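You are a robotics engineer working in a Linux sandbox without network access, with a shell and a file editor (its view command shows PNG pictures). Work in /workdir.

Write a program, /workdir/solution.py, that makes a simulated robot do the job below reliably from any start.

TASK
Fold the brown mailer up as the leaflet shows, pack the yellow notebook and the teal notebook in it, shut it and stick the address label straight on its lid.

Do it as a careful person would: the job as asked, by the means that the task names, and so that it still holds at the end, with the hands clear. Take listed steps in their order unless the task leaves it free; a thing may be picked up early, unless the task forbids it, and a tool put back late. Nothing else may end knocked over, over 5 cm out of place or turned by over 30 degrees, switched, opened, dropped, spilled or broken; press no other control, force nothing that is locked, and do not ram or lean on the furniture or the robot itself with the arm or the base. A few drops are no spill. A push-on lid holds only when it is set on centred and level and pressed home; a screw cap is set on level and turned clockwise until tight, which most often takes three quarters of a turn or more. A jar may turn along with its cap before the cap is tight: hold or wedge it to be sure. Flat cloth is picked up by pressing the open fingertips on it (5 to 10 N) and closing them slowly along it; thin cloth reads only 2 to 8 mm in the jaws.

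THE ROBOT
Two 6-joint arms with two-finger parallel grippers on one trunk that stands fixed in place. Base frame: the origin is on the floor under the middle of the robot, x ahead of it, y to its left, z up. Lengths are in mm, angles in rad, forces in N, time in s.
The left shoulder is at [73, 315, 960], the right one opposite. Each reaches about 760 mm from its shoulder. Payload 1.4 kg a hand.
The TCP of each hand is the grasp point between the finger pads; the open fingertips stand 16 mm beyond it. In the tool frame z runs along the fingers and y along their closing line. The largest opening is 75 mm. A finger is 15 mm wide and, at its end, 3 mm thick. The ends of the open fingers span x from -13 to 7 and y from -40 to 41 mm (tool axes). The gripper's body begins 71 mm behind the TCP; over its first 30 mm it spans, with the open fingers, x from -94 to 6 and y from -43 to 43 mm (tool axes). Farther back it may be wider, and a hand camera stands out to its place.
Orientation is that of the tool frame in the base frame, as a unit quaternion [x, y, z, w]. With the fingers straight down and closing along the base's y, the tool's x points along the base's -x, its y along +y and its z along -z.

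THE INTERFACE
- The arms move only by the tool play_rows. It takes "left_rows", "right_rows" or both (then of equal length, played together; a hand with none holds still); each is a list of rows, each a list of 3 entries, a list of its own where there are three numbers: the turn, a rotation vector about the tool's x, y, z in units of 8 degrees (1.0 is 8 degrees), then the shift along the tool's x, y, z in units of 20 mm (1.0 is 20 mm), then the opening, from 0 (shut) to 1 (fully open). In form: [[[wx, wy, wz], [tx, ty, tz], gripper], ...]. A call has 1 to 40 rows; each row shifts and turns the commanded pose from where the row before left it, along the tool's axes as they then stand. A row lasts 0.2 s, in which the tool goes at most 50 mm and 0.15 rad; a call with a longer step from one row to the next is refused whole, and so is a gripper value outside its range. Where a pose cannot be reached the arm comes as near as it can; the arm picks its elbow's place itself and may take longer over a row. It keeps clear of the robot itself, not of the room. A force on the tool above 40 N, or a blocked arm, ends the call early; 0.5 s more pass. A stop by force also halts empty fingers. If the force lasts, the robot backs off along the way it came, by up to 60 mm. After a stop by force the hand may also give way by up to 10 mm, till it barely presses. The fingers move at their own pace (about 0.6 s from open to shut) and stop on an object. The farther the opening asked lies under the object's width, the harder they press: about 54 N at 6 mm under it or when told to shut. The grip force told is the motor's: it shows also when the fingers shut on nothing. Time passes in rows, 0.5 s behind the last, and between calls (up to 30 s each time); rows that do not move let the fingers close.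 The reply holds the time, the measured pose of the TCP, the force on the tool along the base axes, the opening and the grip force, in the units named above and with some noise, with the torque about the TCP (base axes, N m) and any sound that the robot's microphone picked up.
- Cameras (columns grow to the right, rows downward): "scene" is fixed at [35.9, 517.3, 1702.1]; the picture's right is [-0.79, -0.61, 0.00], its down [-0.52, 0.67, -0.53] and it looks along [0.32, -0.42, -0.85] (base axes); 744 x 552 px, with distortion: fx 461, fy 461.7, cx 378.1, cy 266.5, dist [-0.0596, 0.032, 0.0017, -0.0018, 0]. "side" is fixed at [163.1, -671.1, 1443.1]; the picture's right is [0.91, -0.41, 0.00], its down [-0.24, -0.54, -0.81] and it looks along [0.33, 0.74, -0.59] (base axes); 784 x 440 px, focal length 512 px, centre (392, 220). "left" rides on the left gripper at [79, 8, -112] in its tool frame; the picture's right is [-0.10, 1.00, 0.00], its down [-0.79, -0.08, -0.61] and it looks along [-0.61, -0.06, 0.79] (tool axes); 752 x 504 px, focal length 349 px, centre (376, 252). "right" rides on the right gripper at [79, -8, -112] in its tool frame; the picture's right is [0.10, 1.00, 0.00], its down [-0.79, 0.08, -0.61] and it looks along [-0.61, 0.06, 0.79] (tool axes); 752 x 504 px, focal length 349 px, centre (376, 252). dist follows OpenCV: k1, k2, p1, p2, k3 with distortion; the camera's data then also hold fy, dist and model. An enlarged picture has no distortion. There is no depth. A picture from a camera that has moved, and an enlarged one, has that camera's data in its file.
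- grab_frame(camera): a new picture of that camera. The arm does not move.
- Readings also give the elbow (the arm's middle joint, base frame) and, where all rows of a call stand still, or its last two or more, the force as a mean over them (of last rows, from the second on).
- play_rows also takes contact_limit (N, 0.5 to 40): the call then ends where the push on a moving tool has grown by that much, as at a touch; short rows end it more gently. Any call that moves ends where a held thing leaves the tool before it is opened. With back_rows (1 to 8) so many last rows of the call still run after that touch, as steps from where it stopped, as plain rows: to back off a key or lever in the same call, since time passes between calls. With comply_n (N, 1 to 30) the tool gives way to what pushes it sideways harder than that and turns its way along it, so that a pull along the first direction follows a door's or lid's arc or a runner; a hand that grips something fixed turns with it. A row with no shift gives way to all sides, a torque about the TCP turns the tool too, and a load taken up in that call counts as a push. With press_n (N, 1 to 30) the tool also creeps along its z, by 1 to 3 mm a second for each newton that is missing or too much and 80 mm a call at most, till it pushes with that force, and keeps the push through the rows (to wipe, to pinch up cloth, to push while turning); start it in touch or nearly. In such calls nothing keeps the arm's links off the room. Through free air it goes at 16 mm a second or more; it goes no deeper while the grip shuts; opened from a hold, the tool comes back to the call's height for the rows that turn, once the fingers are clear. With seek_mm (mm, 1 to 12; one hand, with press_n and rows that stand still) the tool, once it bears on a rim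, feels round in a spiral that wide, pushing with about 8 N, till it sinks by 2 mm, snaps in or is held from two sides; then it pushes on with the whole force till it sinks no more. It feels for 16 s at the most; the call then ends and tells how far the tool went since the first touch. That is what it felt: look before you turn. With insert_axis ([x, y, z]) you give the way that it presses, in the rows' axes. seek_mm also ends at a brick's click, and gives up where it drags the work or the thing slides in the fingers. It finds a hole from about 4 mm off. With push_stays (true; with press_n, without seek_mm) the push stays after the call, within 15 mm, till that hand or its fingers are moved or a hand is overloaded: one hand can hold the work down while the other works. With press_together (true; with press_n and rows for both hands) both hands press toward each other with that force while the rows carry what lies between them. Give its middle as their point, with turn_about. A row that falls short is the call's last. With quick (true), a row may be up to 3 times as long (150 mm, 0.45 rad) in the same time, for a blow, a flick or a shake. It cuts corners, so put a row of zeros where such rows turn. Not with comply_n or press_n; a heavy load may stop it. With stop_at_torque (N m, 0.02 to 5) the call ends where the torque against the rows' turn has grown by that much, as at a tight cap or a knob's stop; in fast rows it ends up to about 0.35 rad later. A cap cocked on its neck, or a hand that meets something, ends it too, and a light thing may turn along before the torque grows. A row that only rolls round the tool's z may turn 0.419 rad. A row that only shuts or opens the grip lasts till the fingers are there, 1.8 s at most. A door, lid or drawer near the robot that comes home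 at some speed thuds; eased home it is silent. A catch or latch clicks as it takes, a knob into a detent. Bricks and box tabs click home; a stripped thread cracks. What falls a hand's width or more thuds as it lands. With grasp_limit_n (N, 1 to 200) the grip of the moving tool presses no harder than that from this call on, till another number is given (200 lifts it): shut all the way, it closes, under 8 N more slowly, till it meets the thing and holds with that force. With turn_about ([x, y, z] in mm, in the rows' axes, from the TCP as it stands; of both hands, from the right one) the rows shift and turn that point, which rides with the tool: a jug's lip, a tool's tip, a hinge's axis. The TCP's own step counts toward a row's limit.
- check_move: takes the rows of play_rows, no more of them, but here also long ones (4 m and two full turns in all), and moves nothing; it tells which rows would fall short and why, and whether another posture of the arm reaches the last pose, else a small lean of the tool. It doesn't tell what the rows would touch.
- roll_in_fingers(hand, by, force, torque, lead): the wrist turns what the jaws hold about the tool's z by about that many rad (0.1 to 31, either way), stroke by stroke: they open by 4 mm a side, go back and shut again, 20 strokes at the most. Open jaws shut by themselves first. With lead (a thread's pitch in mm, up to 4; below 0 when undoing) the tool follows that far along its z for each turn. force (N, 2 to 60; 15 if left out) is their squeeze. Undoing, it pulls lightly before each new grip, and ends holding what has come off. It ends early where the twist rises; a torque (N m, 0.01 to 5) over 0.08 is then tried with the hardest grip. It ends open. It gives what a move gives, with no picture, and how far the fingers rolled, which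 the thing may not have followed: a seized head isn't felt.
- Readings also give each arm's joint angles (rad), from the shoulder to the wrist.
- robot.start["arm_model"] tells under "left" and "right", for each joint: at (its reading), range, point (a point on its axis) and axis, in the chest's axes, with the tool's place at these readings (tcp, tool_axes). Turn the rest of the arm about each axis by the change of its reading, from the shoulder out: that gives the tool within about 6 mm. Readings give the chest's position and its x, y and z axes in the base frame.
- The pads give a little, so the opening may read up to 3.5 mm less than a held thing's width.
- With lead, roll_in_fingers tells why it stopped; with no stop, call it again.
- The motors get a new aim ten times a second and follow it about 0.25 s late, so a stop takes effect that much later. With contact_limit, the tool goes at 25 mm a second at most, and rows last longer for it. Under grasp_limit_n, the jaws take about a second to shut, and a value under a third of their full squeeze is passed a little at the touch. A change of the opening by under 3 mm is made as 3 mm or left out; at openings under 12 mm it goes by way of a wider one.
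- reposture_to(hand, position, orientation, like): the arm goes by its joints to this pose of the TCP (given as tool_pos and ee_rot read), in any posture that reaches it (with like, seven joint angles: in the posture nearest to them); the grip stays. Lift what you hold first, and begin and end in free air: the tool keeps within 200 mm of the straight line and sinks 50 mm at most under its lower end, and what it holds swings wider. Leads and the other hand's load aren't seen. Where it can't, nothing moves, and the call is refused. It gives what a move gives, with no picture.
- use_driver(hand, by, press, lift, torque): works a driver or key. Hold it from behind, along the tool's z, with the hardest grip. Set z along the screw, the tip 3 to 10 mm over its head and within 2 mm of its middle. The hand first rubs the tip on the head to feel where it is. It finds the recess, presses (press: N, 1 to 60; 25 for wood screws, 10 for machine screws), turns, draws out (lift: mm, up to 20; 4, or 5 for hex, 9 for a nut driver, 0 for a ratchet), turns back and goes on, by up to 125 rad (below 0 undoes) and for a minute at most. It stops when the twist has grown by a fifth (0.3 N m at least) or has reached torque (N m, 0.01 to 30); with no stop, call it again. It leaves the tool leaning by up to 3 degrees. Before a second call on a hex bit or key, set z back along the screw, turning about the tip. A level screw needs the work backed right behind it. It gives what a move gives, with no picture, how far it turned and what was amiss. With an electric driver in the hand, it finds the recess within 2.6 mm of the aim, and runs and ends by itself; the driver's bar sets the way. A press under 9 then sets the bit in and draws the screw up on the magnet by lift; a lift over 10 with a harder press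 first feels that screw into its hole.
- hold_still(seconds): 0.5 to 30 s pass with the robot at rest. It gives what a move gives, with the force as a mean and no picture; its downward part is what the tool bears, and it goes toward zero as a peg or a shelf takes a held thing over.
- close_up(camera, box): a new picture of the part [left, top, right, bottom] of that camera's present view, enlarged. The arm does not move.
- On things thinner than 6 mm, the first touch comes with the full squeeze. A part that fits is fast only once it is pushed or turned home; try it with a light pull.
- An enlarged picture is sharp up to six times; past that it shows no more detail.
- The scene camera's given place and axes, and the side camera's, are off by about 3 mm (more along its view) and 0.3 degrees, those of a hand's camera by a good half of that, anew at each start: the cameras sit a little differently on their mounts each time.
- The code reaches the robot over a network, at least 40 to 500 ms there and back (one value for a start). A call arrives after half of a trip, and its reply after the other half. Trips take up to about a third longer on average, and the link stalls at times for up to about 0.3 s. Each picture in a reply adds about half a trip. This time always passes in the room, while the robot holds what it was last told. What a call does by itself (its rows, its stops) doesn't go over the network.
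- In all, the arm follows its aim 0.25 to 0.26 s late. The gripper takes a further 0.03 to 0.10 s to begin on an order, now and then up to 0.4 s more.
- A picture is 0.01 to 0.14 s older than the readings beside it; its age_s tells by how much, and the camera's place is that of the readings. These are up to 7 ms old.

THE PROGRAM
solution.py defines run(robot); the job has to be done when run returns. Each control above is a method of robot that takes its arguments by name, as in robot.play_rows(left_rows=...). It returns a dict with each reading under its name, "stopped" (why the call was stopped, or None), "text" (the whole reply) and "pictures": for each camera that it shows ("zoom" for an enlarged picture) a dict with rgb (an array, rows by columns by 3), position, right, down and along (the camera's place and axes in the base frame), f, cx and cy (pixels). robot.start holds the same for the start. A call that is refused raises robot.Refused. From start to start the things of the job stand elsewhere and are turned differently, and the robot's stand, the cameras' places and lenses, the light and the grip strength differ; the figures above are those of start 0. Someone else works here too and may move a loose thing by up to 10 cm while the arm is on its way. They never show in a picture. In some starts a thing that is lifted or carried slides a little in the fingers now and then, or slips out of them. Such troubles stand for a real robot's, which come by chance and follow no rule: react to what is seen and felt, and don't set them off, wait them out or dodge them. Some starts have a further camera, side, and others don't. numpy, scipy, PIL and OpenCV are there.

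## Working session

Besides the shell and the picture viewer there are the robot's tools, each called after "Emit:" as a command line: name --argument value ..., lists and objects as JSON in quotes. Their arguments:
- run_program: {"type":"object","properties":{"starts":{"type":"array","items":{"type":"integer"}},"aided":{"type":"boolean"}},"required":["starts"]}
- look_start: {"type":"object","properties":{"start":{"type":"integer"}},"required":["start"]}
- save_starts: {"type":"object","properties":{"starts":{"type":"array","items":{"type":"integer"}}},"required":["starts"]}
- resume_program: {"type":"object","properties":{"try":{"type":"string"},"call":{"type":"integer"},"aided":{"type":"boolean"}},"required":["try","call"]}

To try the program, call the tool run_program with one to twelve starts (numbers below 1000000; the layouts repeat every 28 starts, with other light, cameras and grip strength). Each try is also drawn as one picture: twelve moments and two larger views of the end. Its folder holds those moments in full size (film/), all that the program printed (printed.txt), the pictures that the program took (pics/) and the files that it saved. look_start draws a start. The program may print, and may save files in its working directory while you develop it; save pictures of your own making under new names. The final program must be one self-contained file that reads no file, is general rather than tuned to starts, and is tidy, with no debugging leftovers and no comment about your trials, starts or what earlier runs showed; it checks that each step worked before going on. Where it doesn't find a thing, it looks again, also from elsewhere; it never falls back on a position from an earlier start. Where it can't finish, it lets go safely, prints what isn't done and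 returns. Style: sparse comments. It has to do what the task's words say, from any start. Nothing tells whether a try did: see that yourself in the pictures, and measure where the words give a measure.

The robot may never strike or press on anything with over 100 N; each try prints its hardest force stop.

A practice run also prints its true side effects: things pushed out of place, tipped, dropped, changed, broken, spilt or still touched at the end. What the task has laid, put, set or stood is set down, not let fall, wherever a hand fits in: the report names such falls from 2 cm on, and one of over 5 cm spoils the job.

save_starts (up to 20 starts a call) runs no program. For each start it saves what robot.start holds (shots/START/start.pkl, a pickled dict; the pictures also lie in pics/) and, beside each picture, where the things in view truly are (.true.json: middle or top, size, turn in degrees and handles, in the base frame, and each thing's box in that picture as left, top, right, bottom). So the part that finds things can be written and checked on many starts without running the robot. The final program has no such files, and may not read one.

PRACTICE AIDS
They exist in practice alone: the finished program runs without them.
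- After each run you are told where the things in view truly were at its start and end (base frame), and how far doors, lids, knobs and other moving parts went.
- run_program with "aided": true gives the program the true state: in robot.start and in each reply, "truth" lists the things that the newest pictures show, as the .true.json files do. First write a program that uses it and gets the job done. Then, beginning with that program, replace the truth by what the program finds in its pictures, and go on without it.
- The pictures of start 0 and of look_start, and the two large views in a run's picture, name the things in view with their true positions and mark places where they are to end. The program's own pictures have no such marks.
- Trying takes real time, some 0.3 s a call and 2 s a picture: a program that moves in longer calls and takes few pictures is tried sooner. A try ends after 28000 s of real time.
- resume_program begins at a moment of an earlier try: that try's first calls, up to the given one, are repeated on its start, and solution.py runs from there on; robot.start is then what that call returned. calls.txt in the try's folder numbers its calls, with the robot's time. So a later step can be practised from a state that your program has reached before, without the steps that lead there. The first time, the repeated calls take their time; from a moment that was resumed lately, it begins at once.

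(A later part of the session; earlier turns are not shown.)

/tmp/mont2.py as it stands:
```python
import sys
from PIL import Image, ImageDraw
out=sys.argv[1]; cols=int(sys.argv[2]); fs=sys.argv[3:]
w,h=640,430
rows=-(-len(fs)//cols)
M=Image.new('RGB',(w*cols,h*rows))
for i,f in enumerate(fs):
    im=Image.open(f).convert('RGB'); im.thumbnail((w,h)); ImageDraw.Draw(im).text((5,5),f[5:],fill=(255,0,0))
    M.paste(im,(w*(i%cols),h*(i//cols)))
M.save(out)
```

View /tmp/a.png

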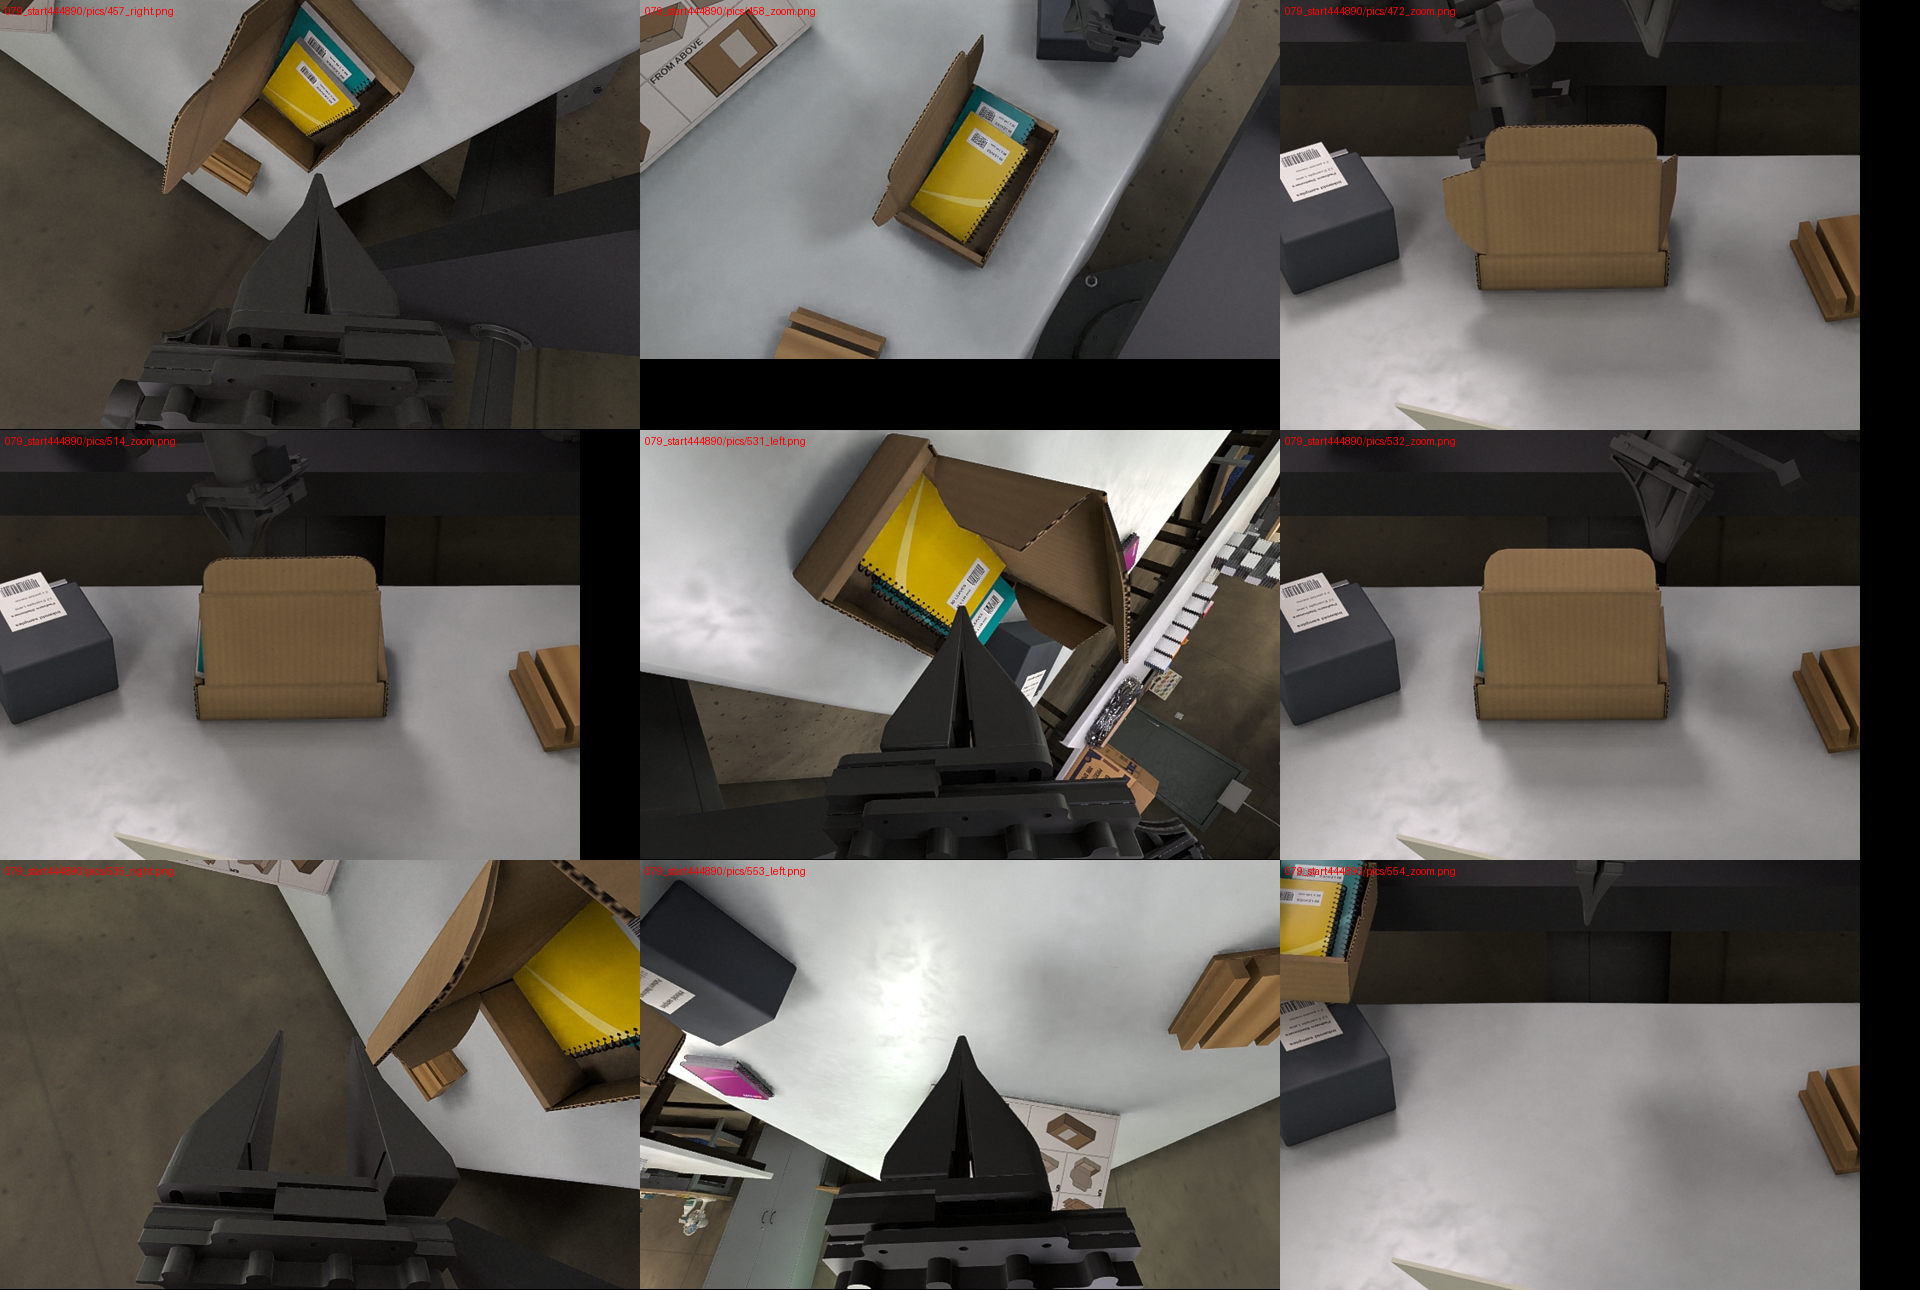

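```bash
cd /workdir; P=runs/079_start444890/pics
python /tmp/mont2.py /tmp/a.png 3 $P/414_left.png $P/416_left.png $P/431_left.png $P/434_left.png $P/437_left.png $P/439_left.png $P/454_left.png $P/412_zoom.png $P/435_zoom.png; cat sight.py
```

```text
def across(view, P, along, out, T=None):
    """Picture positions of edge points, with the edges' normals there that point to the side of out."""
    uv = view.project(P, T)
    t = view.project(P + along, T) - uv
    n = np.c_[t[:, 1], -t[:, 0]] / np.maximum(np.linalg.norm(t, axis=1, keepdims=True), 1e-6)
    return uv, n * np.where(((view.project(P + out, T) - uv) * n).sum(1, keepdims=True) < 0, -1, 1)


def match_outline(view, B, T, reach):
    """The flat blank's outline in a view: model points, where they show, and the normals."""
    out = FLAT_OUT @ B[:3, :3].T
    uv, n = across(view, apply(B, FLAT), np.cross(Z, out), out, T)
    shift, ok = find_edges(view, view.warm, uv, n, reach, 5 if view.f[0] < 600 else 3)
    ok &= view.inside(uv, 3)
    return FLAT[ok], (uv + shift[:, None] * n)[ok], n[ok]


def align(view, B, reaches):
    """Matches the outline while the camera is let go where the picture says."""
    T = view.T
    for reach in reaches:
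        P, seen, n = match = match_outline(view, B, T, reach)
        if len(P) < 30:
            return None
        miss = lambda d: ((view.project(apply(B, P), nudge(T, d)) - seen) * n).sum(1)
        d, _ = solve(miss, np.zeros(6), [1e-4] * 3 + [0.05] * 3, (np.zeros(6), [0.03] * 3 + [6] * 3), max(reach / 2, 1))
        good = (np.abs(miss(d)) < 1.2).sum()
        T = nudge(T, d)
    return match if good > max(60, 0.7 * len(P)) else None


class Eyes:
    """Takes pictures with true camera poses, and learns those poses from the flat blank."""

    def __init__(self, rig):
        self.rig, self.robot = rig, rig.robot
        self.whole = {c: View(p) for c, p in rig.robot.start['pictures'].items()}
        self.offsets = {c: np.eye(4) for c in self.whole if c not in HANDS}

    def shoot(self, camera, around=None, size=260.0):
        """A new view; of a fixed camera enlarged about a point, if one is given."""
        whole = self.whole[camera]
        if around is not None and camera not in HANDS:
            T = self.offsets[camera] @ whole.T
            half = np.minimum(max(size * whole.f[0] / np.linalg.norm(around - T[:3, 3]), 60) * np.array([1, 0.8]), [whole.w / 2, whole.h / 2])
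            uv = np.clip(whole.project(around, T), half, [whole.w, whole.h] - half)
            box = [int(v) for v in np.r_[uv - half, uv + half]]
            view = View(self.robot.close_up(camera=camera, box=box)['pictures']['zoom'], whole.gain)
        else:
            view = View(self.robot.grab_frame(camera=camera)['pictures'][camera])
        return self.mount(view, camera)

    def preview(self, camera, q=None):
        """A view without its picture: where the camera would be and what the robot would hide."""
        return self.mount(copy.copy(self.whole[camera]), camera, q)

    def mount(self, view, camera, q=None):
        rig = self.rig
        view.camera, view.told = camera, view.T
        if camera in HANDS:
            view.q = rig[camera].loaded() if q is None else q + rig[camera].sag(q)
        self.place(view)
        own = [] if camera not in HANDS else rig.body(camera, q, rig[camera].width / 75 if q is None else 0)
        view.hide(own[:9] + own[20:] + [part for h in HANDS if h != camera for part in rig.body(h, opening=rig[h].width / 75)])
        return view

    def place(self, view):
        view.T = self.rig[view.camera].camera(view.q) if view.camera in HANDS else self.offsets[view.camera] @ view.told

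    def look_pose(self, hand, target, direction, distance, turn):
        """The tool pose from which the free part of the hand's picture shows the target."""
        R = aim(direction, [np.cos(turn), np.sin(turn), 0]) @ rot(Y * 0.33)
        return pose(R, target - unit(direction) * distance - R @ self.rig[hand].mount[:3, 3])

    def outlooks(self, hand, target, count, distances, slant=0.9):
        """Free poses, with their joint angles, from which the hand's camera shows a target."""
        rig, arm, found = self.rig, self.rig[hand], []
        around = rig.around(hand)
        for _ in range(60 * count):
            way = np.r_[RANDOM.uniform(-slant, slant, 2), -1]
            T = self.look_pose(hand, target + RANDOM.uniform(-30, 30, 3) * [1, 1, 0], way, RANDOM.uniform(*distances), RANDOM.uniform(0, 2 * np.pi))
            in_reach = T[0, 3] < 570 and abs(T[1, 3]) < 470 and arm.slack(T) > 0.15
            if in_reach and rig.room(hand, arm.joints_for(T), 0, around) >= 25:
                found.append((arm.joints_for(T), T))
                if len(found) == count:
                    break
        return found

    def peek(self, hands, target, worth, views=(), distances=(220, 380)):
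        """Takes a picture from where it is worth the most, and not from the direction of the views; worth judges a preview."""
        rig, options = self.rig, []
        for h in hands:
            for q, T in [(None, None)] + self.outlooks(h, target, 50 // len(hands), distances, 1.2):
                view = self.preview(h, q)
                known = max([0.8] + [unit(view.T[:3, 3] - target) @ unit(v.T[:3, 3] - target) for v in views])
                options.append((worth(view) - 8 * known - (0 if q is None else 0.15 + 0.05 * np.abs(q - rig[h].q).sum()), h, T))
        for _, hand, T in sorted(options, key=lambda option: -option[0]):
            if T is None:
                break
            with contextlib.suppress(Stuck):
                rig.travel(hand, T, 0, rest=3)
                break
        return self.shoot(hand)

    def regard(self, hand, T, marks, views=(), normal=Z, square=0.85):
        """A picture of marks at a pose; square is the cosine to their normal that is enough."""
        P = apply(T, np.vstack([P for *_, P in marks]))

        def worth(view):
            way = view.T[:3, 3] - P.mean(0)
            return view.share(P) * (6 - 5 * max(square - abs(unit(way) @ T[:3, :3] @ normal), 0) - np.linalg.norm(way) / 300)

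        return self.peek([hand], P.mean(0), worth, views, (190, 380))

    def scan(self, hand, views=()):
        """A picture of the hand's half of the table."""
        P = plane(TABLE + 60, (280, 660), (-180, 181), 45).reshape(-1, 3) + 320 * self.rig[hand].s * Y
        return self.peek([hand], P.mean(0), lambda view: 6 * view.share(P), views, (340, 480))

    def tour(self, hand, target, count):
        """Poses that show the target from postures as different as can be."""
        found, chosen = self.outlooks(hand, target, 70, (270, 400)), [(self.rig[hand].q, None)]
        for _ in range(min(count, len(found))):
            chosen.append(max(found, key=lambda f: min(np.linalg.norm((f[0] - c[0]) * [2, 2, 2, 1, 1, 0.7]) for c in chosen)))
        order, left = chosen[:1], chosen[1:]
        while left:
            order.append(left.pop(int(np.argmin([np.abs(c[0] - order[-1][0]).sum() for c in left]))))
        return [T for _, T in order[1:]]

    def fit_arm(self, hand, B, matches):
        arm = self.rig[hand]
        miss = lambda e: np.concatenate([((v.project(apply(B, P), arm.camera(v.q, e)) - seen) * n).sum(1) for v, (P, seen, n) in matches])
        for scale in (30, 6, 2):
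            arm.errors, _ = solve(miss, arm.errors, arm.SIGMA * 1e-3, (np.zeros(18), arm.SIGMA), scale)

    def fit_all(self, B, matches):
        """Both arms' errors, the fixed cameras and the blank's pose together."""
        rig, cameras = self.rig, list(self.offsets)

        def unpack(x):
            moves = {c: nudge(self.whole[c].T, x[39 + 6 * i:45 + 6 * i]) @ inv(self.whole[c].T) for i, c in enumerate(cameras)}
            return flat_pose(*x[36:39]), dict(zip(HANDS, (x[:18], x[18:36]))), moves

        def miss(x):
            B, errors, moves = unpack(x)
            at = lambda v: rig[v.camera].camera(v.q, errors[v.camera]) if v.camera in HANDS else moves[v.camera] @ v.told
            return np.concatenate([((v.project(apply(B, P), at(v)) - seen) * n).sum(1) for v, (P, seen, n) in matches])

        sigma = np.r_[Arm.SIGMA, Arm.SIGMA, 100, 100, 1, ([0.006] * 3 + [3, 3, 6]) * len(cameras)]
        mean = np.r_[np.zeros(36), B[:2, 3], yaw_of(B), np.zeros(6 * len(cameras))]
        x = np.r_[rig['left'].errors, rig['right'].errors, mean[36:]]
        for scale in (12, 3):
            x, _ = solve(miss, x, sigma * 1e-3, (mean, sigma), scale)
        B, errors, self.offsets = unpack(x)
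        for h in HANDS:
            rig[h].errors, rig[h].goal = errors[h], None
        return B

    def find_blank(self):
        """The flat blank's rough pose, and the views that showed it."""
        self.rig.clear()
        views = [self.shoot(c) for c in self.whole]
        for k in range(4):
            for T in self.tour(HANDS[k % 2], np.array([440, 0, TABLE]), min(k, 1)):
                self.rig.travel(HANDS[k % 2], T, 0, rest=3)
                views.append(self.shoot(HANDS[k % 2]))
                self.rig.park(HANDS[k % 2])
            score, B = locate(views, mailer_marks({}), np.arange(0, 360, 4), (450, 50), (250, 400))
            print('blank', score, B[:2, 3])  #DEV
            if score > 0.9:
                return B
        raise Stuck('the flat mailer is not in sight')

    def calibrate(self):
        """Returns the blank's pose and the views taken."""
        rig, B = self.rig, self.find_blank()
        middle, views, matches = apply(B, [0, 50, 0]), [], []
        for h in HANDS:
            mine = []
            for T in self.tour(h, middle, 9):
                for c in self.offsets:
                    shown = self.preview(c).share(apply(B, FLAT))
                    if shown > max([0.4] + [v.shown + 0.2 for v in views if v.camera == c]):
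                        views.append(self.shoot(c, middle, 310))
                        views[-1].shown = shown
                        matches.append((views[-1], align(views[-1], B, (24, 16, 10, 6, 4, 3))))
                        print('cal', c, round(shown, 2), matches[-1][1] and len(matches[-1][1][0]))  #DEV
                rig.travel(h, T, 0, rest=3)
                views.append(self.shoot(h))
                match = align(views[-1], B, (40, 30, 20, 12, 8, 5, 3, 2)[2 * (len(mine) > 2):])
                if match:
                    mine.append((views[-1], match))
                    self.fit_arm(h, B, mine)
            print('cal', h, [len(m[1][0]) for m in mine])  #DEV
            if len(mine) < 5:
                raise Stuck(f'the {h} camera does not show the mailer well enough')
            matches += mine
            rig.park(h)
        matches = [m for m in matches if m[1]]
        self.offsets = {c: T for c, T in self.offsets.items() if any(v.camera == c for v, _ in matches)}
        views = [v for v in views if v.camera in (*HANDS, *self.offsets)]
        for _ in range(2):
            B = self.fit_all(B, matches)
            for view in views:
                self.place(view)
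            misses = np.array([np.median(np.abs(((v.project(apply(B, P)) - seen) * n).sum(1))) for v, (P, seen, n) in matches if len(P)])
            matches = [(v, match_outline(v, B, v.T, 3)) for v in views]
        print('cal', B[:2, 3], np.degrees(yaw_of(B)), np.round(misses, 2).tolist())  #DEV
        if np.mean(misses > 1.2) > 0.2:
            raise Stuck('the pictures of the mailer do not agree')
        return B, views
```

View /tmp/a.png

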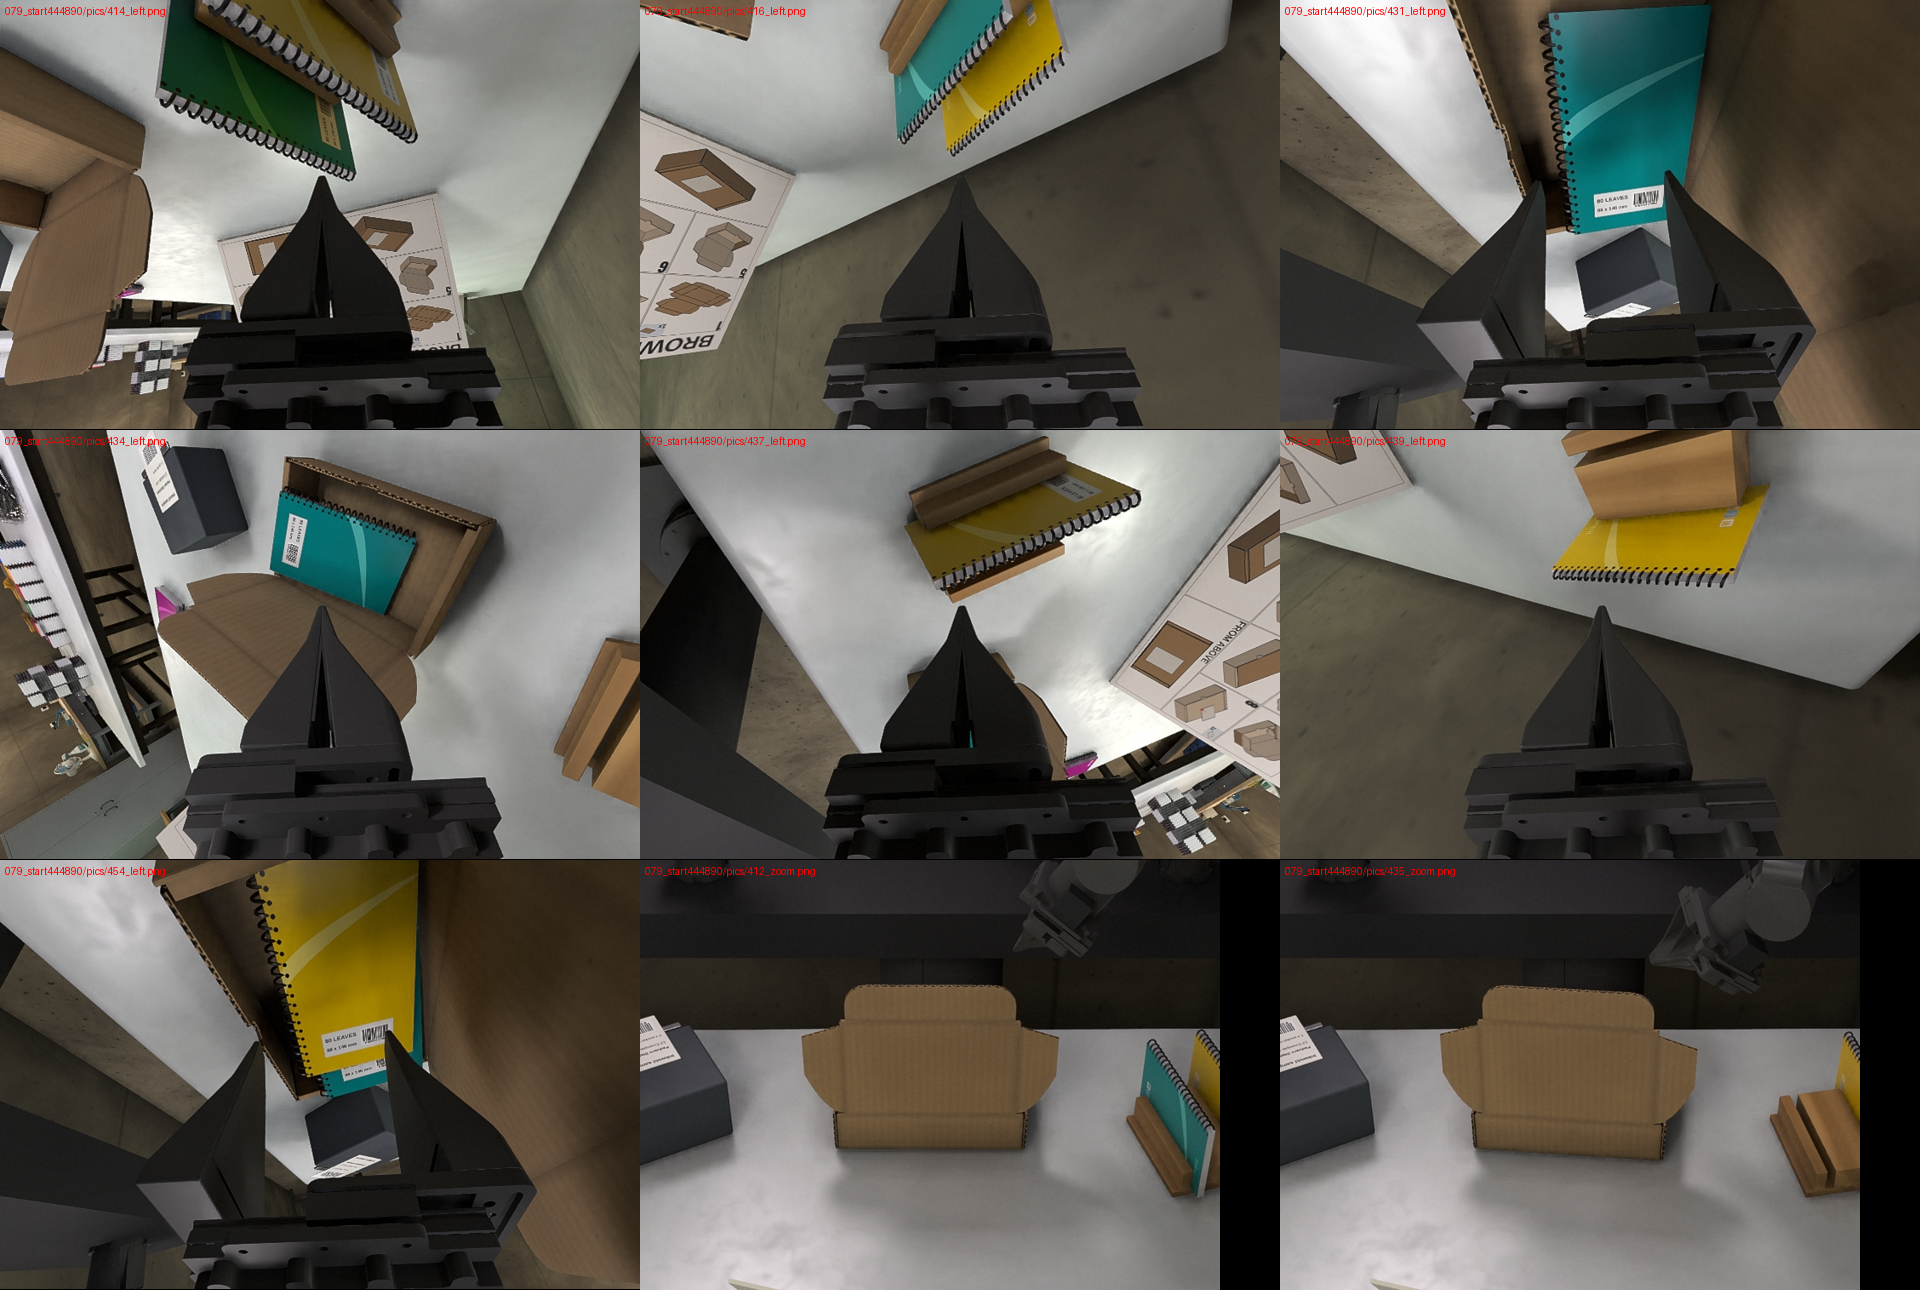

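```bash
cd /workdir; P=runs/079_start287261/pics; Q=runs/079_start805624/pics
python /tmp/mont2.py /tmp/a.png 3 $P/509_zoom.png $P/519_right.png $P/526_left.png $P/528_left.png $P/544_right.png $P/553_left.png $Q/387_left.png $Q/388_left.png $Q/398_left.png; cat track.py | sed -n 1,175p
```

```text
NAMES = list(PANELS)
CORNER = np.array([-215.0, -125.0])


def _chart():
    """The number of the panel at each half millimetre of the flat blank."""
    chart = np.full((840, 860), 255, np.uint8)
    for i, (*_, outline) in enumerate(PANELS.values()):
        cv2.fillPoly(chart, [np.int32((outline[:, :2] - CORNER) * 32 - 8)], i, shift=4)
    return chart


CHART = _chart()


def charted(P, chart=CHART):
    ij = np.clip((P[..., :2] - CORNER) * 2, 0, [859, 839]).astype(int)
    return chart[ij[..., 1], ij[..., 0]]


def _rims(step=5.0):
    """Points on the cut edges and creases: panel, place, outward direction, and whether it is a crease."""
    rows = []
    for i, (parent, point, axis, outline) in enumerate(PANELS.values()):
        for a, b in zip(outline, np.roll(outline, -1, 0)):
            n, out = max(1, round(np.linalg.norm(b - a) / step)), np.cross(unit(b - a), Z)
            for p in a + (b - a) * (np.arange(n)[:, None] + 0.5) / n:
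                if charted(p + out) == 255 and not (abs(p[0]) > 198 and abs(abs(p[1]) - 33) < 14):
                    rows.append([i, *p, *out, 0])
                elif parent and np.linalg.norm(np.cross(p - point, axis)) < 0.1:
                    rows += [[i, *p, *out, s] for s in (1, -1)]
    rows = np.array(rows)
    return rows[:, 0].astype(int), rows[:, 1:4], rows[:, 4:7], rows[:, 7]


def _lineage():
    """Which panels each crease carries."""
    carries = np.eye(len(NAMES), dtype=bool)
    for i, (parent, *_) in enumerate(PANELS.values()):
        if parent:
            carries[:, i] |= carries[:, NAMES.index(parent)]
    return carries


RIM_PANEL, RIM, RIM_OUT, RIM_CREASE = _rims()
CARRIES = _lineage()
# Per point: its panel, place and direction across; in the picture its place and a millimetre across and along; half the width of its line.
Edges = collections.namedtuple('Edges', 'panel Q across uv step run half')


def stacked(B, angles):
    return np.array(list(panel_poses(B, angles).values()))


def dot(a, b):
    return np.einsum('...i,...i->...', a, b)


def first_hit(poses, eye, P):
    """How far before each point the ray from the eye meets card (mm); -inf if it meets none."""
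    R = poses[:, :3, :3]
    start, ways = np.einsum('kji,kj->ki', R, eye - poses[:, :3, 3])[:, None], (P - eye) @ R
    t = -start[..., 2] / np.where(np.abs(ways[..., 2]) < 1e-6, 1e-6, ways[..., 2])
    met = (charted(start + t[..., None] * ways) == np.arange(len(R))[:, None]) & (t > 0)
    return (1 - np.where(met, t, np.inf).min(0)) * np.linalg.norm(P - eye, axis=1)


def shown_edges(view, T, poses, panels):
    """The card's edges in a view. A cut face shows as a dark line; elsewhere the card's colour ends."""
    keep = panels[RIM_PANEL]
    panel, crease, eye = RIM_PANEL[keep], RIM_CREASE[keep], T[:3, 3]
    R = poses[panel, :3, :3]
    P = np.einsum('nij,nj->ni', R, RIM[keep]) + poses[panel, :3, 3]
    out, normal = np.einsum('nij,nj->ni', R, RIM_OUT[keep]), R[:, :, 2]
    along = np.cross(normal, out)
    across = np.cross(along, P - eye)
    slant = np.linalg.norm(across, axis=1) / np.linalg.norm(P - eye, axis=1)
    across *= (np.where(crease != 0, crease, np.where(dot(across, out) < 0, -1, 1)) / np.linalg.norm(across, axis=1))[:, None]
    half = 1.5 * np.where(crease != 0, 1, np.abs(dot(normal, across)))
    facing = (crease == 0) & (dot(eye - P, out) > 0)
    lined = facing & (half * view.f[0] / np.linalg.norm(P - eye, axis=1) > 1.2)
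    Q = P + np.where(facing, 0, half)[:, None] * across
    near = P + np.where(crease != 0, 1.5 * across.T, 1.5 * normal.T * np.sign(dot(eye - P, normal))).T
    probes = np.vstack([near, near - 3 * across, P + (half[:, None] + 2.5) * across])
    own, inside, beyond = first_hit(poses, eye, probes).reshape(3, -1)
    uv = view.project(Q, T)
    seen = (own < 2) & (beyond < 2) & (slant > 0.35) & (lined | (inside > -np.inf) & (beyond == -np.inf))
    seen &= view.inside(uv, 4) & view.clear(uv) & ((Q - eye) @ T[:3, 2] > 60)
    step, run = (view.project(Q + way, T) - uv for way in (across, along))
    return Edges(*(column[seen] for column in (panel, Q, across, uv, step, run, lined * half)))


def contrasts(view, edges, reach):
    """Where each edge point shows best nearby (mm across), and with what contrast."""
    scale = np.linalg.norm(edges.step, axis=1)[:, None, None]
    t = np.linspace(-reach, reach, 2 * int(min(reach * 2, 14)) + 1)
    line, way = edges.uv[:, None] + t[:, None] * edges.step[:, None], edges.step[:, None] / scale
    half = way * np.maximum(1.1, scale * max(0.8, t[1] - t[0]))
    before = sample(view.warm, line - half)
    fall, level = (before - sample(view.warm, line + half)) * (before < 150), np.abs(before) + 25
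    grey, wide, lined = view.brightness(), way * (scale * edges.half[:, None, None] + 0.7), edges.half[:, None] > 0
    darkest = lambda uv: np.min([sample(grey, uv + k * edges.run[:, None]) for k in (-2.4, 0, 2.4)], 0)
    sides = np.minimum(darkest(line - wide), darkest(line + wide))
    fall, level = np.where(lined, sides - darkest(line), fall) * view.clear(line), np.where(lined, sides + 15, level)
    k, i = np.arange(len(line)), np.argmax(fall * (1 - 0.5 * (t / reach) ** 2), 1).clip(1, len(t) - 2)
    a, b, c = fall[k, i - 1], fall[k, i], fall[k, i + 1]
    return t[i] + np.clip((a - c) / np.minimum(a - 2 * b + c, -1e-6) / 2, -1, 1) * (t[1] - t[0]), b / level[k, i]


def rates(poses, panel, Q, across):
    """How edge points move across with the mailer's x, y and turn and with each crease (per mm or degree)."""
    points = np.array([apply(T, 0 * Z if p[1] is None else p[1]) for T, p in zip(poses, PANELS.values())])
    axes = np.array([T[:3, :3] @ (Z if p[2] is None else p[2]) for T, p in zip(poses, PANELS.values())])
    turns = dot(np.cross(axes, Q[:, None] - points), across[:, None]) * CARRIES[:, panel].T
    return np.c_[across[:, :2], np.radians(turns)]


def system(view, poses, edges):
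    """The rates of edge points with the state and with the camera's turn and shift, and their noise."""
    camera = -np.c_[np.cross(edges.Q - view.T[:3, 3], edges.across), edges.across]
    return rates(poses, *edges[:3]), camera, np.hypot(0.6, 0.5 / np.linalg.norm(edges.step, axis=1))


class Tracker:
    """Fits the mailer's place and creases to the edges in some views. The state is x, y, yaw and the creases, in mm and degrees."""
    WOBBLE = np.array([0.003] * 3 + [0.8] * 3)

    def __init__(self, views, state, sigma, covered=()):
        self.views, self.mean, self.sigma, self.state = views, state.copy(), sigma, state.copy()
        self.nudges, self.spread = np.zeros((len(views), 6)), np.diag(sigma ** 2)
        self.panels = np.array([name not in covered for name in NAMES])

    @staticmethod
    def pack(B, angles):
        return np.r_[B[:2, 3], np.degrees(yaw_of(B)), [angles[name] for name in NAMES[1:]]]

    @staticmethod
    def unpack(state):
        return flat_pose(*state[:2], np.radians(state[2])), dict(zip(NAMES[1:], state[3:]))

    def edges(self, state, panels=True):
        poses = stacked(*self.unpack(state))
        for k, view in enumerate(self.views):
            T = pose(rot(self.nudges[k, :3]) @ view.T[:3, :3], view.T[:3, 3] + self.nudges[k, 3:])
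            found = shown_edges(view, T, poses, self.panels & panels)
            if len(found[0]):
                yield k, view, poses, found

    def foresee(self, view):
        """How many edge points a further view would show, and the variances of the state with it."""
        poses = stacked(*self.unpack(self.state))
        *parts, noise = system(view, poses, shown_edges(view, view.T, poses, self.panels))
        J, n = np.hstack(parts) / (3 * noise[:, None]), len(self.state)
        H = J.T @ J + np.diag(np.r_[np.zeros(n), self.WOBBLE ** -2.0])
        H[:n, :n] += np.linalg.inv(self.spread)
        return len(noise), np.diag(np.linalg.inv(H))[:n]

    def fit(self, reaches, panels=True):
        """Leaves the covariance of the state, and per panel the edge points looked for and found."""
        n = len(self.state)
        prior = np.r_[self.sigma, np.tile(self.WOBBLE, len(self.views))] ** -2.0
        for reach in reaches:
            rows, misses, noises = [np.zeros((0, len(prior)))], [[]], [[]]
            self.sought, self.found = np.zeros((2, len(NAMES)))
            for k, view, poses, edges in self.edges(self.state, panels):
                miss, share = contrasts(view, edges, reach)
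                J, ok = np.zeros((len(miss), len(prior))), share > 0.13
                J[:, :n], J[:, n + 6 * k:n + 6 * k + 6], noise = system(view, poses, edges)
                rows, misses, noises = rows + [J[ok]], misses + [miss[ok]], noises + [noise[ok]]
                self.sought += np.bincount(edges.panel, minlength=len(NAMES))
                self.found += np.bincount(edges.panel[ok & (np.abs(miss) < 1.8 * noise)], minlength=len(NAMES))
            J, miss, noise = np.vstack(rows), np.concatenate(misses), np.concatenate(noises)
            off, change = np.r_[self.state - self.mean, self.nudges.ravel()], np.zeros(len(prior))
```

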